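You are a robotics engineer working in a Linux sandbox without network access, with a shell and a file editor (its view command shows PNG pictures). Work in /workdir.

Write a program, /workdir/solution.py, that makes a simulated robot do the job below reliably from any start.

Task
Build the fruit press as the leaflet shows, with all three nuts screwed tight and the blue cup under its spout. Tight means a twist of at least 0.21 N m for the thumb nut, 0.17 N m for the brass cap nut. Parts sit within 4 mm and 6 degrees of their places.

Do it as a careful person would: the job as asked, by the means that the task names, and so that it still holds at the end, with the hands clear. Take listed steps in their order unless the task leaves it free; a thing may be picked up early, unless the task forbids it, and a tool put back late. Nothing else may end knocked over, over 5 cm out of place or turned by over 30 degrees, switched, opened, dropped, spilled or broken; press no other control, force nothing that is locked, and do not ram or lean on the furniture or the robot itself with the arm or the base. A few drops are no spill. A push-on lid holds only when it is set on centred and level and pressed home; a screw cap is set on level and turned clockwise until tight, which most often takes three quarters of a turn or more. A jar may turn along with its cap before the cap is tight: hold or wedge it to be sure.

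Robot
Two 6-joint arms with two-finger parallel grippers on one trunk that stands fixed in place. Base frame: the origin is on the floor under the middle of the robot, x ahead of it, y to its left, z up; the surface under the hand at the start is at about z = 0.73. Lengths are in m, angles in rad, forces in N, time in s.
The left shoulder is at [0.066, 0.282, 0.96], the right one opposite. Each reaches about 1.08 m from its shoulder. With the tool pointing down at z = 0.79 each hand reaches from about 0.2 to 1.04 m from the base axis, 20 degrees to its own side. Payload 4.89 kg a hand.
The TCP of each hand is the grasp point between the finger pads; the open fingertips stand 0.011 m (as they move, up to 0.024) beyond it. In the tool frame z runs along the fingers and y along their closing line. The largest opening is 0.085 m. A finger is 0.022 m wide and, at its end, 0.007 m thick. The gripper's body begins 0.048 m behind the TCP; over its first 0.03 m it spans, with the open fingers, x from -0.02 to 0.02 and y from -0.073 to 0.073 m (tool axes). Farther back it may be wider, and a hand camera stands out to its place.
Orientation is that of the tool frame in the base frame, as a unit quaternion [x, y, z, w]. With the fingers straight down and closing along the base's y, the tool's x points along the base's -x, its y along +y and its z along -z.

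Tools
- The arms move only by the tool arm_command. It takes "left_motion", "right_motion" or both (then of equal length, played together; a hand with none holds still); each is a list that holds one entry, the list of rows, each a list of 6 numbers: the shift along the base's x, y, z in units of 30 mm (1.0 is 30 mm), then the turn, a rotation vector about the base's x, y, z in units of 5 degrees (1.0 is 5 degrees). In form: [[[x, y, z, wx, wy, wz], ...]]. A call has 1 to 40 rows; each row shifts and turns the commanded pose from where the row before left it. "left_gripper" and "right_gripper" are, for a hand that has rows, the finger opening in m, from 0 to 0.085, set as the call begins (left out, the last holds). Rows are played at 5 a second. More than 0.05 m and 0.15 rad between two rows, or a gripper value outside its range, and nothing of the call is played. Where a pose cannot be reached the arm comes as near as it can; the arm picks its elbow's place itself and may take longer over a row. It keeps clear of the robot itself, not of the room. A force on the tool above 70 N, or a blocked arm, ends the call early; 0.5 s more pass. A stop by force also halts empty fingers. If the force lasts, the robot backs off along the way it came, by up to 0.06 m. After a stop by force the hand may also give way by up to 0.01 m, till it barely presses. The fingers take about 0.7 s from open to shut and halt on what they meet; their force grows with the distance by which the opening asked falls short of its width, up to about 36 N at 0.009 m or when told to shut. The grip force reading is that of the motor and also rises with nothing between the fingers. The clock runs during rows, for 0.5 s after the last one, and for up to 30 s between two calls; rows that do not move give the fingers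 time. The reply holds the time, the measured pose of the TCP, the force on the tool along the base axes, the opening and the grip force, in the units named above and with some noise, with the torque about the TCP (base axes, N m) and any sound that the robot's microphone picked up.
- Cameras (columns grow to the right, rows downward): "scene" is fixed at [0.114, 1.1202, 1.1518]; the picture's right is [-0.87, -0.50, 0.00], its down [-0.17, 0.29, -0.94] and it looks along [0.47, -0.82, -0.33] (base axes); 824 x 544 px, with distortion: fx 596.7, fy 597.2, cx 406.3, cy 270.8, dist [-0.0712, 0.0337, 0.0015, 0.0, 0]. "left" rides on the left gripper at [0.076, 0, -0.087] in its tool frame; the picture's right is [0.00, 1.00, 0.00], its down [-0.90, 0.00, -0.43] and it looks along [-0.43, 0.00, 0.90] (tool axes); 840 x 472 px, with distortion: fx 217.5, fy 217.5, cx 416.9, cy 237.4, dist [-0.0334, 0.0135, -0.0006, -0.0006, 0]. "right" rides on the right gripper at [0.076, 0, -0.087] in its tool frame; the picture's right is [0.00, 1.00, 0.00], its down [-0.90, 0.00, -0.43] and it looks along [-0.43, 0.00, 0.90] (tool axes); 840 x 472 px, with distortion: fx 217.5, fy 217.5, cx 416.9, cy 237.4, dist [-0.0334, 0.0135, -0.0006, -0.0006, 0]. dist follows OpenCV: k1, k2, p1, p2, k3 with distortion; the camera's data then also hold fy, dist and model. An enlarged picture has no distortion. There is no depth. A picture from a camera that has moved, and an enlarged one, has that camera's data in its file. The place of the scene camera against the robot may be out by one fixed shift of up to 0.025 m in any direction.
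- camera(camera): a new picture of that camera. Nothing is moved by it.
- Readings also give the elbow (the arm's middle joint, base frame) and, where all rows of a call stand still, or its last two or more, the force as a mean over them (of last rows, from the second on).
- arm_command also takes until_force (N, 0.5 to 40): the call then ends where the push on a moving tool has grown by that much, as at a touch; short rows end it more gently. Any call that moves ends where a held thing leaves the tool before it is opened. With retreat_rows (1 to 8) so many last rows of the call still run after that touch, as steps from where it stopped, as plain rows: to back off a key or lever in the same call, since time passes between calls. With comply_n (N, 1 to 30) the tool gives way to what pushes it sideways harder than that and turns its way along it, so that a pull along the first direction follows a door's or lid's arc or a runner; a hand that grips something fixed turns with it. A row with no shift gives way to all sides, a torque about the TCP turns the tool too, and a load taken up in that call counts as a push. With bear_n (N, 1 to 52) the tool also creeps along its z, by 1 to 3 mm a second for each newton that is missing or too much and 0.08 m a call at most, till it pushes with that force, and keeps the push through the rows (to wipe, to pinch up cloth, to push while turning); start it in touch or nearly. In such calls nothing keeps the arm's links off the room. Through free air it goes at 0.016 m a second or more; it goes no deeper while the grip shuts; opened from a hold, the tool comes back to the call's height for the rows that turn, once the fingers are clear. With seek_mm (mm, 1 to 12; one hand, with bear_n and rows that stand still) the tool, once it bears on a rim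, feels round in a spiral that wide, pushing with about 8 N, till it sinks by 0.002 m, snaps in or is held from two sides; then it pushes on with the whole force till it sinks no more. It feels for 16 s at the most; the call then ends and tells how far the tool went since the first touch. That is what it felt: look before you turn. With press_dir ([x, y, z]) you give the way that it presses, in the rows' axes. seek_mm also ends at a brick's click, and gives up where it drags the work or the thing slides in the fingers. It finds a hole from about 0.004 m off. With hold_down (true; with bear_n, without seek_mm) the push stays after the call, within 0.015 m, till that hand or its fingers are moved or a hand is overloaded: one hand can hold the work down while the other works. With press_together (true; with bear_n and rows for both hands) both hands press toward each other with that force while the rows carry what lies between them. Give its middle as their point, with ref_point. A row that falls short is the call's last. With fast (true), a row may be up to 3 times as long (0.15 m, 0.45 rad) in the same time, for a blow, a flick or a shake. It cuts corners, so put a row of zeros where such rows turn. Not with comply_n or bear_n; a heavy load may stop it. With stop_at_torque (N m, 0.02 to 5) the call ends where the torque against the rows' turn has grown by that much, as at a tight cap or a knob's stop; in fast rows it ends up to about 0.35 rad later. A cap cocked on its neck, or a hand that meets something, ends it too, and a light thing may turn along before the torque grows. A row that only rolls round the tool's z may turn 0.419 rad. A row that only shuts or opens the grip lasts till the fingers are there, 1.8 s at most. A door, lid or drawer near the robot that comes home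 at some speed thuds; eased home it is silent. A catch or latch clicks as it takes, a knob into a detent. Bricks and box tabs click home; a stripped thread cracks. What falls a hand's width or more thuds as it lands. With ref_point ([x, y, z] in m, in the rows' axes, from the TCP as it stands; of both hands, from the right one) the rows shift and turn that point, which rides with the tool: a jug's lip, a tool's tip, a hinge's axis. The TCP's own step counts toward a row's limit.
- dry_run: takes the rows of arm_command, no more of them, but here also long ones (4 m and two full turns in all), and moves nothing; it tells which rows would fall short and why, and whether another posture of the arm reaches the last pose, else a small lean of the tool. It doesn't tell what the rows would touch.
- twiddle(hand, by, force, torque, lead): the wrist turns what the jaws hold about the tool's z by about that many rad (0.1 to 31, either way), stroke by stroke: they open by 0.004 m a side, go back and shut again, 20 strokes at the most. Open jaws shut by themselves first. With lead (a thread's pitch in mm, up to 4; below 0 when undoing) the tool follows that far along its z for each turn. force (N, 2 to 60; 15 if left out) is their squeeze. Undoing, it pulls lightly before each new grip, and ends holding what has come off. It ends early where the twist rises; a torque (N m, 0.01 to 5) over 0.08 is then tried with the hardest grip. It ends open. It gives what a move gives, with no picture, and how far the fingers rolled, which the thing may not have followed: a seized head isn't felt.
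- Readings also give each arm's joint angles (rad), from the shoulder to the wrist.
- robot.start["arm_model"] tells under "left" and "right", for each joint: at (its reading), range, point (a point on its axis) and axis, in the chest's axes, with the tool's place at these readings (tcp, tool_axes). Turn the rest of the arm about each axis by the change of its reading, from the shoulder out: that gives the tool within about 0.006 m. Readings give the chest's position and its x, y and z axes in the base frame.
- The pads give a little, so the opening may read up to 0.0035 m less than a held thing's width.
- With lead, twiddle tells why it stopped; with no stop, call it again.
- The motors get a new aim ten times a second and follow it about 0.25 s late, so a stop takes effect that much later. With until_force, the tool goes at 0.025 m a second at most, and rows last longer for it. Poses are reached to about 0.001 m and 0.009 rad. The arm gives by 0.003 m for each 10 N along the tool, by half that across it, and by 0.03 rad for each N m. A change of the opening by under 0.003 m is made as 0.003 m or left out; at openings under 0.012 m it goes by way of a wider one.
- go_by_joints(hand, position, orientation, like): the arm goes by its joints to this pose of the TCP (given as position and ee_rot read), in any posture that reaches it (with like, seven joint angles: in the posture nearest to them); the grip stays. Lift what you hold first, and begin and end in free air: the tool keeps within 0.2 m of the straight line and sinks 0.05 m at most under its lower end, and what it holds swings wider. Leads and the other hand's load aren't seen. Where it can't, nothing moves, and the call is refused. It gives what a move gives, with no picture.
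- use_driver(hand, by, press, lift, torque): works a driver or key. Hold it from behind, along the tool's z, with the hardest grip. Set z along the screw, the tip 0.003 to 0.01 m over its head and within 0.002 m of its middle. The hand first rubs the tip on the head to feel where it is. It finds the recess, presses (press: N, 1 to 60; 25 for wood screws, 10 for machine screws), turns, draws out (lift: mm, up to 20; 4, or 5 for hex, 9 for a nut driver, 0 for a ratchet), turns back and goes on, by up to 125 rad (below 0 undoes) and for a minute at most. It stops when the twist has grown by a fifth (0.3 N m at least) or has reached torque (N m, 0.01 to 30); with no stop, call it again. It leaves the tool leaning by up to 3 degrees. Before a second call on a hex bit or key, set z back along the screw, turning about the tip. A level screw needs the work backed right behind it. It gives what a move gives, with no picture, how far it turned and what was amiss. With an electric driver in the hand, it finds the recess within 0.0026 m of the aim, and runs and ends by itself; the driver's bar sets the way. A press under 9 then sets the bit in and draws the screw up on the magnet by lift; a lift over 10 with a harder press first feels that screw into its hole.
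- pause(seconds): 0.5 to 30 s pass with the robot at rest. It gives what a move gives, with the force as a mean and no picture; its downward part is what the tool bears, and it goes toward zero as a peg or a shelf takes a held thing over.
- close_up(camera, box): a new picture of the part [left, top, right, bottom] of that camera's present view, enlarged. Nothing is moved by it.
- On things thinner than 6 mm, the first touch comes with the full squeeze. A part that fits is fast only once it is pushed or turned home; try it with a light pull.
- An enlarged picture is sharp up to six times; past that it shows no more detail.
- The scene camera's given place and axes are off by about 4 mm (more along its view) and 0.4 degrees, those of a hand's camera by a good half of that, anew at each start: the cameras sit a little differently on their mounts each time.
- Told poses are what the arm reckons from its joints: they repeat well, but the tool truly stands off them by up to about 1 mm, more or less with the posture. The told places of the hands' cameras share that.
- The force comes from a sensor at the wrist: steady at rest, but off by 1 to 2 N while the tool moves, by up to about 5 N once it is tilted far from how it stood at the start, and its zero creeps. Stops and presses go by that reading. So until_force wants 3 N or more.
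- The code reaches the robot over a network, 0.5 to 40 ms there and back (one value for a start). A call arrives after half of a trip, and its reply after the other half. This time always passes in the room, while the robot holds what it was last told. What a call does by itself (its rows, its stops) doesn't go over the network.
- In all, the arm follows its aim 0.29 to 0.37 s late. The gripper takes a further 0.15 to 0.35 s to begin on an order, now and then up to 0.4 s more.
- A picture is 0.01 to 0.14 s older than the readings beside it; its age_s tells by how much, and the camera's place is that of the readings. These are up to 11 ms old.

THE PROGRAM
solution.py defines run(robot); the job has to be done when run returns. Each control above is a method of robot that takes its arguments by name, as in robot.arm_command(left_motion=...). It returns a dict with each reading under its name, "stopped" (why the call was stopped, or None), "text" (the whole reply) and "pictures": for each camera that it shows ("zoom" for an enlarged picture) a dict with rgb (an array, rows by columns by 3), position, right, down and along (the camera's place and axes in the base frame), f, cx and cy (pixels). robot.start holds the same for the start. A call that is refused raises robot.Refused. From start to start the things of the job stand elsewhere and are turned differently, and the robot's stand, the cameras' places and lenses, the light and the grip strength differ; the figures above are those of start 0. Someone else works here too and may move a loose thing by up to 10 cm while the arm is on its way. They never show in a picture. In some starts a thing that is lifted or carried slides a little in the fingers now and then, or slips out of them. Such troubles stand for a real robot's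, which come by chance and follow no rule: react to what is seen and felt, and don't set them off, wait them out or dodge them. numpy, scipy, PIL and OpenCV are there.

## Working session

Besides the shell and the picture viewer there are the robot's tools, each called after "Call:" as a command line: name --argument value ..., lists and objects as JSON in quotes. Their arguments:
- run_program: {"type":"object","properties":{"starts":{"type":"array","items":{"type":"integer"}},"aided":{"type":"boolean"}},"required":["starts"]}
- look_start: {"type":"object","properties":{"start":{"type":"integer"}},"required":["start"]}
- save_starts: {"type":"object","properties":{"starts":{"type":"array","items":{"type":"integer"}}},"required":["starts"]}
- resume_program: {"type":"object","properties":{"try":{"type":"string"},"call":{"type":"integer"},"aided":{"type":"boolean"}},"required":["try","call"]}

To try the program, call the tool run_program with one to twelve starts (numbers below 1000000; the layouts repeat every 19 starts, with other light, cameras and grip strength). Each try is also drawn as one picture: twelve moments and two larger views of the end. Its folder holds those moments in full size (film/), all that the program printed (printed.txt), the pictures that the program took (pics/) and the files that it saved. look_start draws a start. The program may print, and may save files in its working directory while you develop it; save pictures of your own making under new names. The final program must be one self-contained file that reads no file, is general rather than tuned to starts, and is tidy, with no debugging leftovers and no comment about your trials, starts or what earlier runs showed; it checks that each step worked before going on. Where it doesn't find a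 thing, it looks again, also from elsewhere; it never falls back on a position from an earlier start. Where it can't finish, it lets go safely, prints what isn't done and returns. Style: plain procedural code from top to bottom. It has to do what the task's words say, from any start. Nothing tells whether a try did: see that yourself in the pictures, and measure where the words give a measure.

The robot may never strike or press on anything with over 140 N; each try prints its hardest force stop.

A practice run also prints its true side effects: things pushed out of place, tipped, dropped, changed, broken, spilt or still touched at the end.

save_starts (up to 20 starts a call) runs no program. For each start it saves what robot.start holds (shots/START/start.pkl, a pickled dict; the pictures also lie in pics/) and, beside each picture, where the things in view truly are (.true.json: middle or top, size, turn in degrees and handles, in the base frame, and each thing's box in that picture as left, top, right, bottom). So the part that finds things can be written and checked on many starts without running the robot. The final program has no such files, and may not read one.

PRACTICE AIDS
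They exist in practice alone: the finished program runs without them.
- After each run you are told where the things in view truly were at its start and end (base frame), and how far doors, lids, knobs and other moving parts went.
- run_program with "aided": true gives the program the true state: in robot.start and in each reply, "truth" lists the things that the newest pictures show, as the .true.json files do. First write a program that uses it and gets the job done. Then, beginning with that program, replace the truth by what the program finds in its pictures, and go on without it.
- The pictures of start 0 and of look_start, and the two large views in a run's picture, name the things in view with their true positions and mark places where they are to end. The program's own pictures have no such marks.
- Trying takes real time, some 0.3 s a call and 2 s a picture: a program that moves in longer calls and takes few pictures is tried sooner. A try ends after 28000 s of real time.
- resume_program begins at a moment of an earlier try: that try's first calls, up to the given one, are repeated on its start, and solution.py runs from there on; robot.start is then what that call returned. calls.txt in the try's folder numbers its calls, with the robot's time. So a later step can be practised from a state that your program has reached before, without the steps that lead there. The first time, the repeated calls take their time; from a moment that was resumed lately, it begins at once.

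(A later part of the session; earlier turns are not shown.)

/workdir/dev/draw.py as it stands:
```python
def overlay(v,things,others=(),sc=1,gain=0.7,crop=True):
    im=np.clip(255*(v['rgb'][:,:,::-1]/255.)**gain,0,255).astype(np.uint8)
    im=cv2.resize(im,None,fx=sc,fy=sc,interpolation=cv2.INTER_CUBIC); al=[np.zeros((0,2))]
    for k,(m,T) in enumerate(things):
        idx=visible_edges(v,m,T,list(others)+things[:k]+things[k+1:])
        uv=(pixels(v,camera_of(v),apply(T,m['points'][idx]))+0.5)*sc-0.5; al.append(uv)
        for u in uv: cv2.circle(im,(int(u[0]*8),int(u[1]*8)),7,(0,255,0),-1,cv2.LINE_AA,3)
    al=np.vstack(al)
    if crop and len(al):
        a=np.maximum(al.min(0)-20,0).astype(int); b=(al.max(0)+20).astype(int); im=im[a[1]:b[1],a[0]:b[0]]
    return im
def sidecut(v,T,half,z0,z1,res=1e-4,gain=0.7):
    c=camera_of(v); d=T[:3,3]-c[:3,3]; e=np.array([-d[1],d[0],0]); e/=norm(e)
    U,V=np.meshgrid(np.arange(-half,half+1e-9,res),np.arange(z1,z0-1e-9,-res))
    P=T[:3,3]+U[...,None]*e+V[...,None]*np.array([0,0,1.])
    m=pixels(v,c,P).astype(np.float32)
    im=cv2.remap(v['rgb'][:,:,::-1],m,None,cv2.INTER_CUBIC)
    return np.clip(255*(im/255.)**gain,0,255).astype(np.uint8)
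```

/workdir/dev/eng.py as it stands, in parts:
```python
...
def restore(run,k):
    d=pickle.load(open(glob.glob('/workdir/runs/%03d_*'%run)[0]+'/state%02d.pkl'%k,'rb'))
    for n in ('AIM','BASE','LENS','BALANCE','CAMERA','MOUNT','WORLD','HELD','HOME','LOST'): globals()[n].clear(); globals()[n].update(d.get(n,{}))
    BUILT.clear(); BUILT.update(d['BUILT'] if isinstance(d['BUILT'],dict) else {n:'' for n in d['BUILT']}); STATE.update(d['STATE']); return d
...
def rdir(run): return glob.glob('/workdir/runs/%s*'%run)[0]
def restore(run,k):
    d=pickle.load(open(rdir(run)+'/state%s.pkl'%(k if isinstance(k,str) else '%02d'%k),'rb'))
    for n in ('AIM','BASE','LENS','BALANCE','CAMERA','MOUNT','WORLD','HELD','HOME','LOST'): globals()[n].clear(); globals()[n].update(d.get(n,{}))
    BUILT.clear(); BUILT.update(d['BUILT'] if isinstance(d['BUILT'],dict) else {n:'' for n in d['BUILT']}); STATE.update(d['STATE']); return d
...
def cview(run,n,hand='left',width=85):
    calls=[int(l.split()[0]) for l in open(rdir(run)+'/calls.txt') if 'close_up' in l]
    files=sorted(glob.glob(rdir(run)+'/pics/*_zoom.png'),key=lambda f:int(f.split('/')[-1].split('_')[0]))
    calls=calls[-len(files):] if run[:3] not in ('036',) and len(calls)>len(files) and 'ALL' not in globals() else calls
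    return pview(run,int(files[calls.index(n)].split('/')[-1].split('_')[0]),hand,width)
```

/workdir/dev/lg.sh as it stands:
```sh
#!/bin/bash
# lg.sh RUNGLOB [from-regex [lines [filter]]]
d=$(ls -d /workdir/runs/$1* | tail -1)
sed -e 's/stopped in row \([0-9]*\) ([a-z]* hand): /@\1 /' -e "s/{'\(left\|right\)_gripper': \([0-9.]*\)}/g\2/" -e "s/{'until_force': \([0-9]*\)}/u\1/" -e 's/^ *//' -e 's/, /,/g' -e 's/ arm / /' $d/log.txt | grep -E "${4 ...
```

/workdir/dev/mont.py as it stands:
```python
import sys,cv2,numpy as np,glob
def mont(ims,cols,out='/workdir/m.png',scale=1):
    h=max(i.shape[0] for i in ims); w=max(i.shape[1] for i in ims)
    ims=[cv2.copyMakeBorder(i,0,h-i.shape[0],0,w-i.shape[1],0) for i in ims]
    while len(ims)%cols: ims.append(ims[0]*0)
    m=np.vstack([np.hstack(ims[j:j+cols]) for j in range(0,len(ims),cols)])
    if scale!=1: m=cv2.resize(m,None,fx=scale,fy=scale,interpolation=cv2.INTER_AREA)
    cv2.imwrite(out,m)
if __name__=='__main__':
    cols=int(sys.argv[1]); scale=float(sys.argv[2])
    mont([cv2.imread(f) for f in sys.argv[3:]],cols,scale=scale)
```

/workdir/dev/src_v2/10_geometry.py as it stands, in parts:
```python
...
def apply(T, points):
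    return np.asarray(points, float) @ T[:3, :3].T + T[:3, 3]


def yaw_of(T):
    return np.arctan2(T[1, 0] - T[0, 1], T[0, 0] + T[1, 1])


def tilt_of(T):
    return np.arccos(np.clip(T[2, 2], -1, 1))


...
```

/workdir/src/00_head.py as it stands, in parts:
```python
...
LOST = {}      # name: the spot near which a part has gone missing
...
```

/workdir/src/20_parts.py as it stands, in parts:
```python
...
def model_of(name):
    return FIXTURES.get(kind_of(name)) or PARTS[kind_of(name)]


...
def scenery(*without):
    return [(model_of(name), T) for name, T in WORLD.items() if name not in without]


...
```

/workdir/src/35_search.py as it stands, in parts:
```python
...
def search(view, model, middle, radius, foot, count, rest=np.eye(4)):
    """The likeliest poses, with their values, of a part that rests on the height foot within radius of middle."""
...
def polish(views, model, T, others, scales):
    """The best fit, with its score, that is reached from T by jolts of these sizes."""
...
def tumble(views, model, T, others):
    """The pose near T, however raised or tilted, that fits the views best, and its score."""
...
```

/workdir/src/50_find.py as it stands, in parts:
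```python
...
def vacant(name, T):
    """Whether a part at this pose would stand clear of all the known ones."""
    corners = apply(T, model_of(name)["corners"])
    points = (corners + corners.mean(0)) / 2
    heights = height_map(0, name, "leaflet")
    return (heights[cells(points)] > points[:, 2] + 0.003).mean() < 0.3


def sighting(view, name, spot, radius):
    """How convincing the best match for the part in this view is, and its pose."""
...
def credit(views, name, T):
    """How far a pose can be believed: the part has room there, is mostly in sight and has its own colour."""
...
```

```bash
cd /workdir/dev; for s in 20 22 30; do echo "=== $s"; grep -E "^(DROPPED|RESULT|SETBACK|==|  found again|  identified)" ../runs/043_start$s/log.txt | sed -e 's/  */ /g' | cut -c1-110 | uniq -w 40; done; grep -hE "^[A-Za-z<_>.]*(Error|Setback)" ../runs/043*/log.txt | sort | uniq -c
```

```text
=== 20
DROPPED cap nut [0.69 0.01] call 54 real 101
 identified cap nut 0.60 t91 0.47 t93 0.41 t114
 found again cap nut [850.44 -16.34 740.79] 90.76
== upright cap nut left call 72 [90.76 90. 0.38 0.38] [0.62 0.47 0.75]
 identified cap nut 0.55 t91 0.47 t73 0.40 t91
 found again cap nut [615.06 468.66 746.23] 91.02
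SETBACK there is no free spot to set a part down call 103
RESULT cap nut False
DROPPED thumb nut 0 [ 0.69 -0.14] call 120 real 458
 identified thumb nut 0 0.60 t90 0.31 t87 0.30 t20
 found again thumb nut 0 [ 764.64 -145.24 747.99] 90.09
== upright thumb nut 0 right call 135 [9.009e+01 9.000e+01 4.000e-02 4.000e-02] [ 0.72 -0.3 0.75]
 identified thumb nut 0 0.66 t90 0.31 t19 0.29 t85
 found again thumb nut 0 [ 715.63 -300.36 748.19] 90.13
SETBACK there is no free spot to set a part down call 167
RESULT thumb nut 0 False
DROPPED stave 0 [ 0.63 -0.18] call 184 real 829
 identified stave 0 0.83 t90 0.83 t90
 found again stave 0 [ 524.77 -211.04 746.61] 89.91
SETBACK there is no free spot to set a part down call 197
RESULT stave 0 False
DROPPED crossbar [0.64 0.05] call 209 real 1033
 identified crossbar 0.69 t3 0.07 t79 0.06 t87
 found again crossbar [539.56 26.43 734.42] 3.03
== home crossbar right call 222
RESULT crossbar True
DROPPED stave 5 [ 0.52 -0.21] call 255 real 1302
 identified stave 5 0.88 t66 0.88 t114 0.45 t114
 found again stave 5 [ 555.01 -243.96 744.13] 65.6
SETBACK there is no free spot to set a part down call 268
RESULT stave 5 False
=== 22
DROPPED cap nut [ 0.5 -0.12] call 54 real 103
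 identified cap nut 0.54 t1 0.33 t178 0.32 t92
 found again cap nut [ 502.41 -120.43 734.57] 0.87
SETBACK no grip call 67
RESULT cap nut False
DROPPED thumb nut 0 [ 0.62 -0.17] call 79 real 227
 identified thumb nut 0 0.55 t90 0.28 t15 0.26 t35
 found again thumb nut 0 [ 542.48 -240.91 749.11] 90.11
== upright thumb nut 0 right call 95 [90.11 90. 22.86 22.98] [0.47 0.47 0.75]
 identified thumb nut 0 0.55 t88 0.32 t33 0.29 t22
 found again thumb nut 0 [463.92 470.84 749. ] 88.38
== upright thumb nut 0 left call 127 [88.38 90. 7.69 0.81] [0.47 0.6 0.75]
 identified thumb nut 0 0.59 t88 0.33 t80 0.32 t104
 found again thumb nut 0 [468.7 602.43 749.14] 88.05
== upright thumb nut 0 left call 158 [88.05 90. 1.04 0.97] [0.46 0.47 0.75]
 identified thumb nut 0 0.54 t88 0.31 t102 0.29 t25
 found again thumb nut 0 [459.28 470.36 749.15] 87.81
== upright thumb nut 0 left call 187 [87.81 0. 53.72 34.17] [ 0.58 -0.21 0.74]
 identified thumb nut 0 0.42 t1
 identified thumb nut 0 0.01 t44 0.01 t8 0.00 t43
 identified thumb nut 0 0.01 t29 0.00 t105 0.00 t34
 found again thumb nut 0 [ 580.86 -210.03 734.85] 1.1
SETBACK still not home call 250
RESULT thumb nut 0 True
DROPPED stave 0 [ 0.45 -0.02] call 262 real 1473
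 identified stave 0 0.30 t90 0.29 t90 0.29 t90
 identified stave 0 0.33 t89 0.21 t22 0.11 t108
 identified stave 0 0.25 t93 0.22 t88 0.18 t38
 identified stave 0 0.16 t89 0.14 t93 0.13 t17
 identified stave 0 0.49 t90 0.49 t89
 found again stave 0 [256.44 36.16 820.03] 90.13
== upright stave 0 left call 328 [89.87 0. 55.81 35.19] [ 0.45 -0.29 0.73]
SETBACK the stave is not where it should be call 333
 identified stave 0 0.36 t92 0.32 t108
 found again stave 0 [268.42 -42.74 800.22] 92.25
== upright stave 0 left call 357 [87.75 0. 53.79 34.14] [ 0.45 -0.29 0.73]
SETBACK the left arm was held up on its way call 363
== upright stave 0 left call 363 [87.75 0. 53.79 34.14] [ 0.45 -0.29 0.73]
SETBACK the left arm was held up on its way call 367
RESULT stave 0 False
DROPPED floor [0.41 0.45] call 380 real 2158
 identified floor 0.52 t15 0.12 t2
 found again floor [417.71 451.36 750.08] 14.56
== home floor left call 393
RESULT floor True
DROPPED cup [0.39 0.37] call 421 real 2234
 identified cup 0.55 t98 0.27 t81 0.20 t168
 found again cup [370.78 323.26 765.83] 97.76
== upright cup left call 435 [97.76 86. 21.57 28.8 ] [0.48 0.38 0.76]
 identified cup 0.59 t86 0.28 t105 0.19 t152
 found again cup [477.09 371.81 758.64] 85.77
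== upright cup left call 466 [85.77 86. 24.03 22.8 ] [0.49 0.49 0.76]
 identified cup 0.59 t86 0.16 t171
 found again cup [484.36 501.15 759.06] 85.58
== upright cup left call 499 [85.58 86. 0.25 0.21] [0.48 0.38 0.76]
 identified cup 0.22 t160 0.22 t167 0.00 t96
SETBACK the cup is nowhere to be seen call 614
RESULT cup False
DROPPED handwheel [ 0.5 -0.1] call 627 real 2663
 identified handwheel 0.53 t0
 found again handwheel [513.29 -86.46 734.39] 0.43
== home handwheel right call 640
RESULT handwheel True
=== 30
DROPPED cap nut [ 0.53 -0.08] call 54 real 116
 identified cap nut 0.61 t92 0.41 t78 0.34 t125
 found again cap nut [520.07 -71.3 746.7 ] 91.53
== slide cap nut right call 71 [ 70. -50. 0.] 14.32
 identified cap nut 0.63 t0 0.37 t179 0.33 t94
 found again cap nut [530.08 -79.2 734.74] 0.44
== home cap nut left call 89
RESULT cap nut True
DROPPED thumb nut 0 [ 0.48 -0.05] call 120 real 459
 identified thumb nut 0 0.55 t89 0.33 t17
 found again thumb nut 0 [483.8 -41.91 749.07] 88.92
SETBACK there is no room to take up the fallen thumb nut call 137
RESULT thumb nut 0 False
DROPPED stave 0 [0.48 0.11] call 157 real 671
 identified stave 0 0.31 t90 0.26 t90 0.23 t90
 identified stave 0 0.30 t91 0.26 t90 0.23 t27
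 identified stave 0 0.27 t21 0.11 t86 0.08 t100
 identified stave 0 0.43 t89 0.37 t91 0.29 t83
 found again stave 0 [306.55 3.84 812.74] 88.97
== upright stave 0 right call 210 [88.97 0. 55.43 34.75] [ 0.49 -0.23 0.74]
SETBACK the right arm was held up on its way call 214
== upright stave 0 right call 214 [88.97 0. 55.43 34.75] [ 0.49 -0.23 0.74]
SETBACK the right arm was held up on its way call 216
== upright stave 0 right call 216 [88.97 0. 55.43 34.75] [ 0.49 -0.23 0.74]
SETBACK the right arm was held up on its way call 218
RESULT stave 0 False
DROPPED crossbar [0.56 0.05] call 230 real 1347
 identified crossbar 0.36 t23 0.20 t25 0.14 t106
 identified crossbar 0.19 t19 0.15 t84 0.00 t27
 found again crossbar [539.24 23.49 777.38] 23.12
== home crossbar left call 271
SETBACK the crossbar is not where it should be call 277
 identified crossbar 0.33 t25 0.15 t87 0.15 t100
 identified crossbar 0.55 t90 0.12 t111
 found again crossbar [547.02 16.65 786.31] 89.94
SETBACK there is no free spot to set a part down call 310
RESULT crossbar False
DROPPED cup [0.44 0.39] call 322 real 2028
 identified cup 0.59 t86 0.29 t56 0.19 t173
 found again cup [439.76 518.7 757.96] 85.76
== upright cup left call 336 [85.76 86. 0.29 0.12] [0.53 0.45 0.76]
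 identified cup 0.34 t82 0.23 t169 0.17 t8
SETBACK the cup is nowhere to be seen call 457
RESULT cup False
DROPPED hoop [0.49 0.41] call 470 real 2307
 identified hoop 0.74 t16 0.40 t164
 found again hoop [501.95 406.91 756.43] 16.43
== home hoop left call 483
SETBACK the fingers did not get round the hoop call 491
== home hoop left call 491
SETBACK the fingers did not get round the hoop call 498
== home hoop left call 498
RESULT hoop True
      2 <run_path>.Setback: the left arm has no way there
      1 <run_path>.Setback: the plunger is not in the fingers any more
      1 <run_path>.Setback: the stave is not where it should be
      1 <run_path>.Setback: the thumb nut needs another grip
      1 TypeError: 'NoneType' object is not subscriptable
```

```bash
cd /workdir/dev; W=150 ./lg.sh 043_start0 "== slide" 7; W=150 ./lg.sh 043_start30 "== slide" 7; D=../runs/043_start4; ls $D/ov | grep widepan | head -4; python mont.py 3 0.5 $(ls $D/ov/*widepan* | head -3) $(ls ../runs/043_start0/ov/*closestave5* | head -3) $(ls ../runs/043_start22/ov/*widestave0* | head -3) $(ls ../runs/043_start30/ov/*widestave0* | head -3)
```

```text
== slide stave 5 right call 194 [   0. -100.    0.] 0.0
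#195 552s r n=2 g0.0 [0.5843,-0.0443,1.0098] F [-0.2,-0.5,0.0] w 0.0 28.5 
#196 555s r n=11  [0.5388,-0.0447,0.8037] F [0.0,0.0,0.0] w 0.0 28.7 
#197 558s r n=18 {'until_force': 4.0} [0.5392,-0.0446,0.783] F [0.4,-0.5,0.2] w 0.0 28.3 @13 TOUCH
#198 564s r n=26 {'bear_n': 7} [0.5389,-0.1434,0.7588] F [0.3,0.2,1.3] w 0.0 28.7 
#199 566s r n=5  [0.5386,-0.1437,0.7881] F [0.3,-0.2,-0.9] w 0.0 28.3 
#200 569s r n=12  [0.5842,-0.1448,1.0295] F [-0.3,-0.7,-0.5] w 0.0 28.1 
#201 571s r n=2 g0.085 [0.5842,-0.1447,1.0295] F [-0.4,-0.6,-1.1] w 0.0853 0.2 
== slide cap nut right call 71 [ 70. -50.   0.] 14.32
#72 193s r n=2 g0.0 [0.5548,-0.0685,1.0103] F [0.0,-0.6,-0.2] w 0.0 29.2 
#73 196s r n=12  [0.516,-0.0683,0.8023] F [-0.5,-0.5,-0.4] w 0.0 28.7 
#74 199s r n=18 {'until_force': 4.0} [0.5165,-0.068,0.7845] F [-1.6,-1.0,2.4] w 0.0 29.5 @12 TOUCH
#75 204s r n=22 {'bear_n': 7} [0.577,-0.1173,0.7607] F [-10.6,5.0,11.3] w 0.0 28.3 
#76 206s r n=5  [0.5792,-0.1195,0.7865] F [-0.5,-0.3,-0.4] w 0.0 29.2 
#77 209s r n=12  [0.6279,-0.1194,1.0304] F [-1.3,-0.2,-0.1] w 0.0 28.9 
#78 211s r n=2 g0.085 [0.6279,-0.1193,1.0304] F [-1.1,-0.3,-0.1] w 0.0852 0.1 
0188_widepan_0.jpg
0188_widepan_1.jpg
0188_widepan_2.jpg
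0194_widepan_0.jpg
```

View /workdir/m.png

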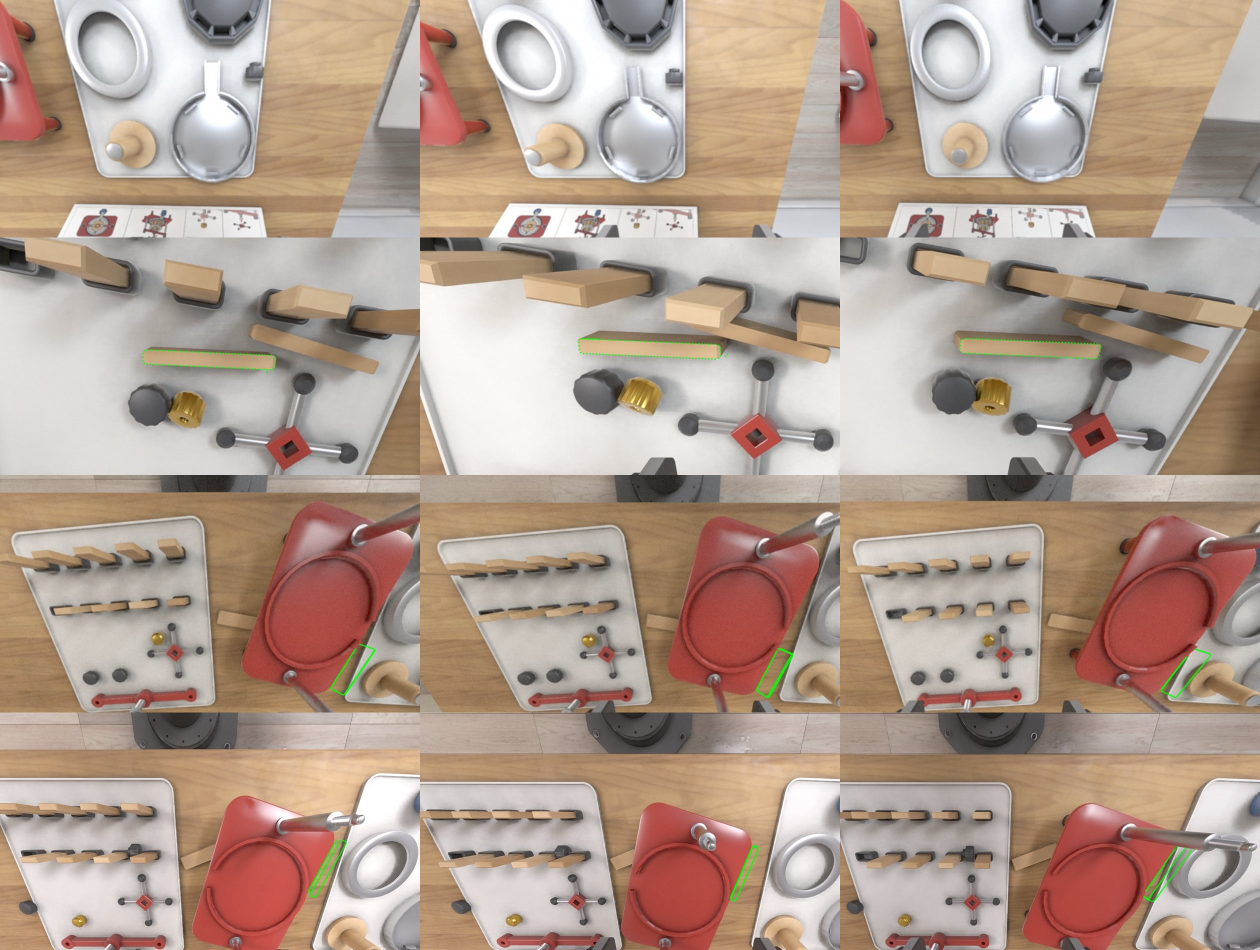

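```bash
cd /workdir/dev; grep -A12 -E "not in the fingers" ../runs/037_start56/log.txt ../runs/037_start58/log.txt | grep -E "found again" | cut -c1-150;  grep -E "found again" ../runs/037_start5[68]/log.txt | head -3; cat > /tmp/a.py <<'E'
import sys; sys.path.insert(0,'/workdir/dev')
from eng import *
run='043_start4'; restore(run,'D181'); print([l for l in open(rdir(run)+'/calls.txt') if 181<int(l.split()[0])<190 and 'close' in l])
views=[cview(run,n) for n in (184,186,188)]; name='pan'; m=model_of(name); spot=LOST[name]
for T,v in search(views[0],m,spot,0.15,0.735,4):
    T2,q=tumble(views,m,T,scenery(name)); print(T[:3,3].round(3),np.degrees(yaw_of(T)).round(),round(v,2),T2[:3,3].round(3),np.degrees(yaw_of(T2)).round(),round(q,2),credit(views,name,T2))
print(sighting(views[0],name,spot,0.15))
E
python /tmp/a.py
```

```text
../runs/037_start56/log.txt-  found again stave 6 [ 393.78 -163.73  735.19]
../runs/037_start58/log.txt-  found again stave 7 [604.33 -24.61 734.99]
../runs/037_start58/log.txt-  found again stave 5 [ 579.38 -195.34  734.99]
../runs/037_start56/log.txt:  found again stave 6 [ 393.78 -163.73  735.19]
../runs/037_start58/log.txt:  found again stave 7 [604.33 -24.61 734.99]
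../runs/037_start58/log.txt:  found again stave 5 [ 579.38 -195.34  734.99]
['184 561.3 s close_up\n', '186 563.4 s close_up\n', '188 566.1 s close_up\n']
[0.647 0.64  0.735] -90.0 0.96 [0.649 0.642 0.737] -90.0 0.39 0.0
[0.623 0.49  0.735] -54.0 0.58 [0.643 0.474 0.728] -66.0 0.16 0.0
[0.653 0.488 0.735] -144.0 0.57 [0.665 0.459 0.698] -158.0 0.26 0.0
[0.619 0.652 0.735] -109.0 0.55 [0.652 0.638 0.73 ] -111.0 0.29 0.0
(np.float64(0.4147206547775463), array([[ 0.00395937,  0.99999216,  0.        ,  0.64658241],
       [-0.99999216,  0.00395937,  0.        ,  0.63957162],
       [ 0.        ,  0.        ,  1.        ,  0.73518706],
       [ 0.        ,  0.        ,  0.        ,  1.        ]]))
```

```bash
cd /workdir/dev; cat >> /tmp/a.py <<'E'
T=search(views[0],m,spot,0.15,0.735,4)[0][0]
for T2,q in (tumble(views,m,T,scenery(name)),polish(views,m,T,scenery(name),[0])):
    print(q,np.degrees(tilt_of(T2)),apply(T2,m['corners'])[:,2].min(),vacant(name,T2),credit(views,name,T2))
E
python /tmp/a.py | tail -2
```

```text
0.3901611360003381 18.359746244514866 0.7108487606272718 True 0.0
0.44607044327050205 1.5883213932355231 0.7339486520997579 True 1
```

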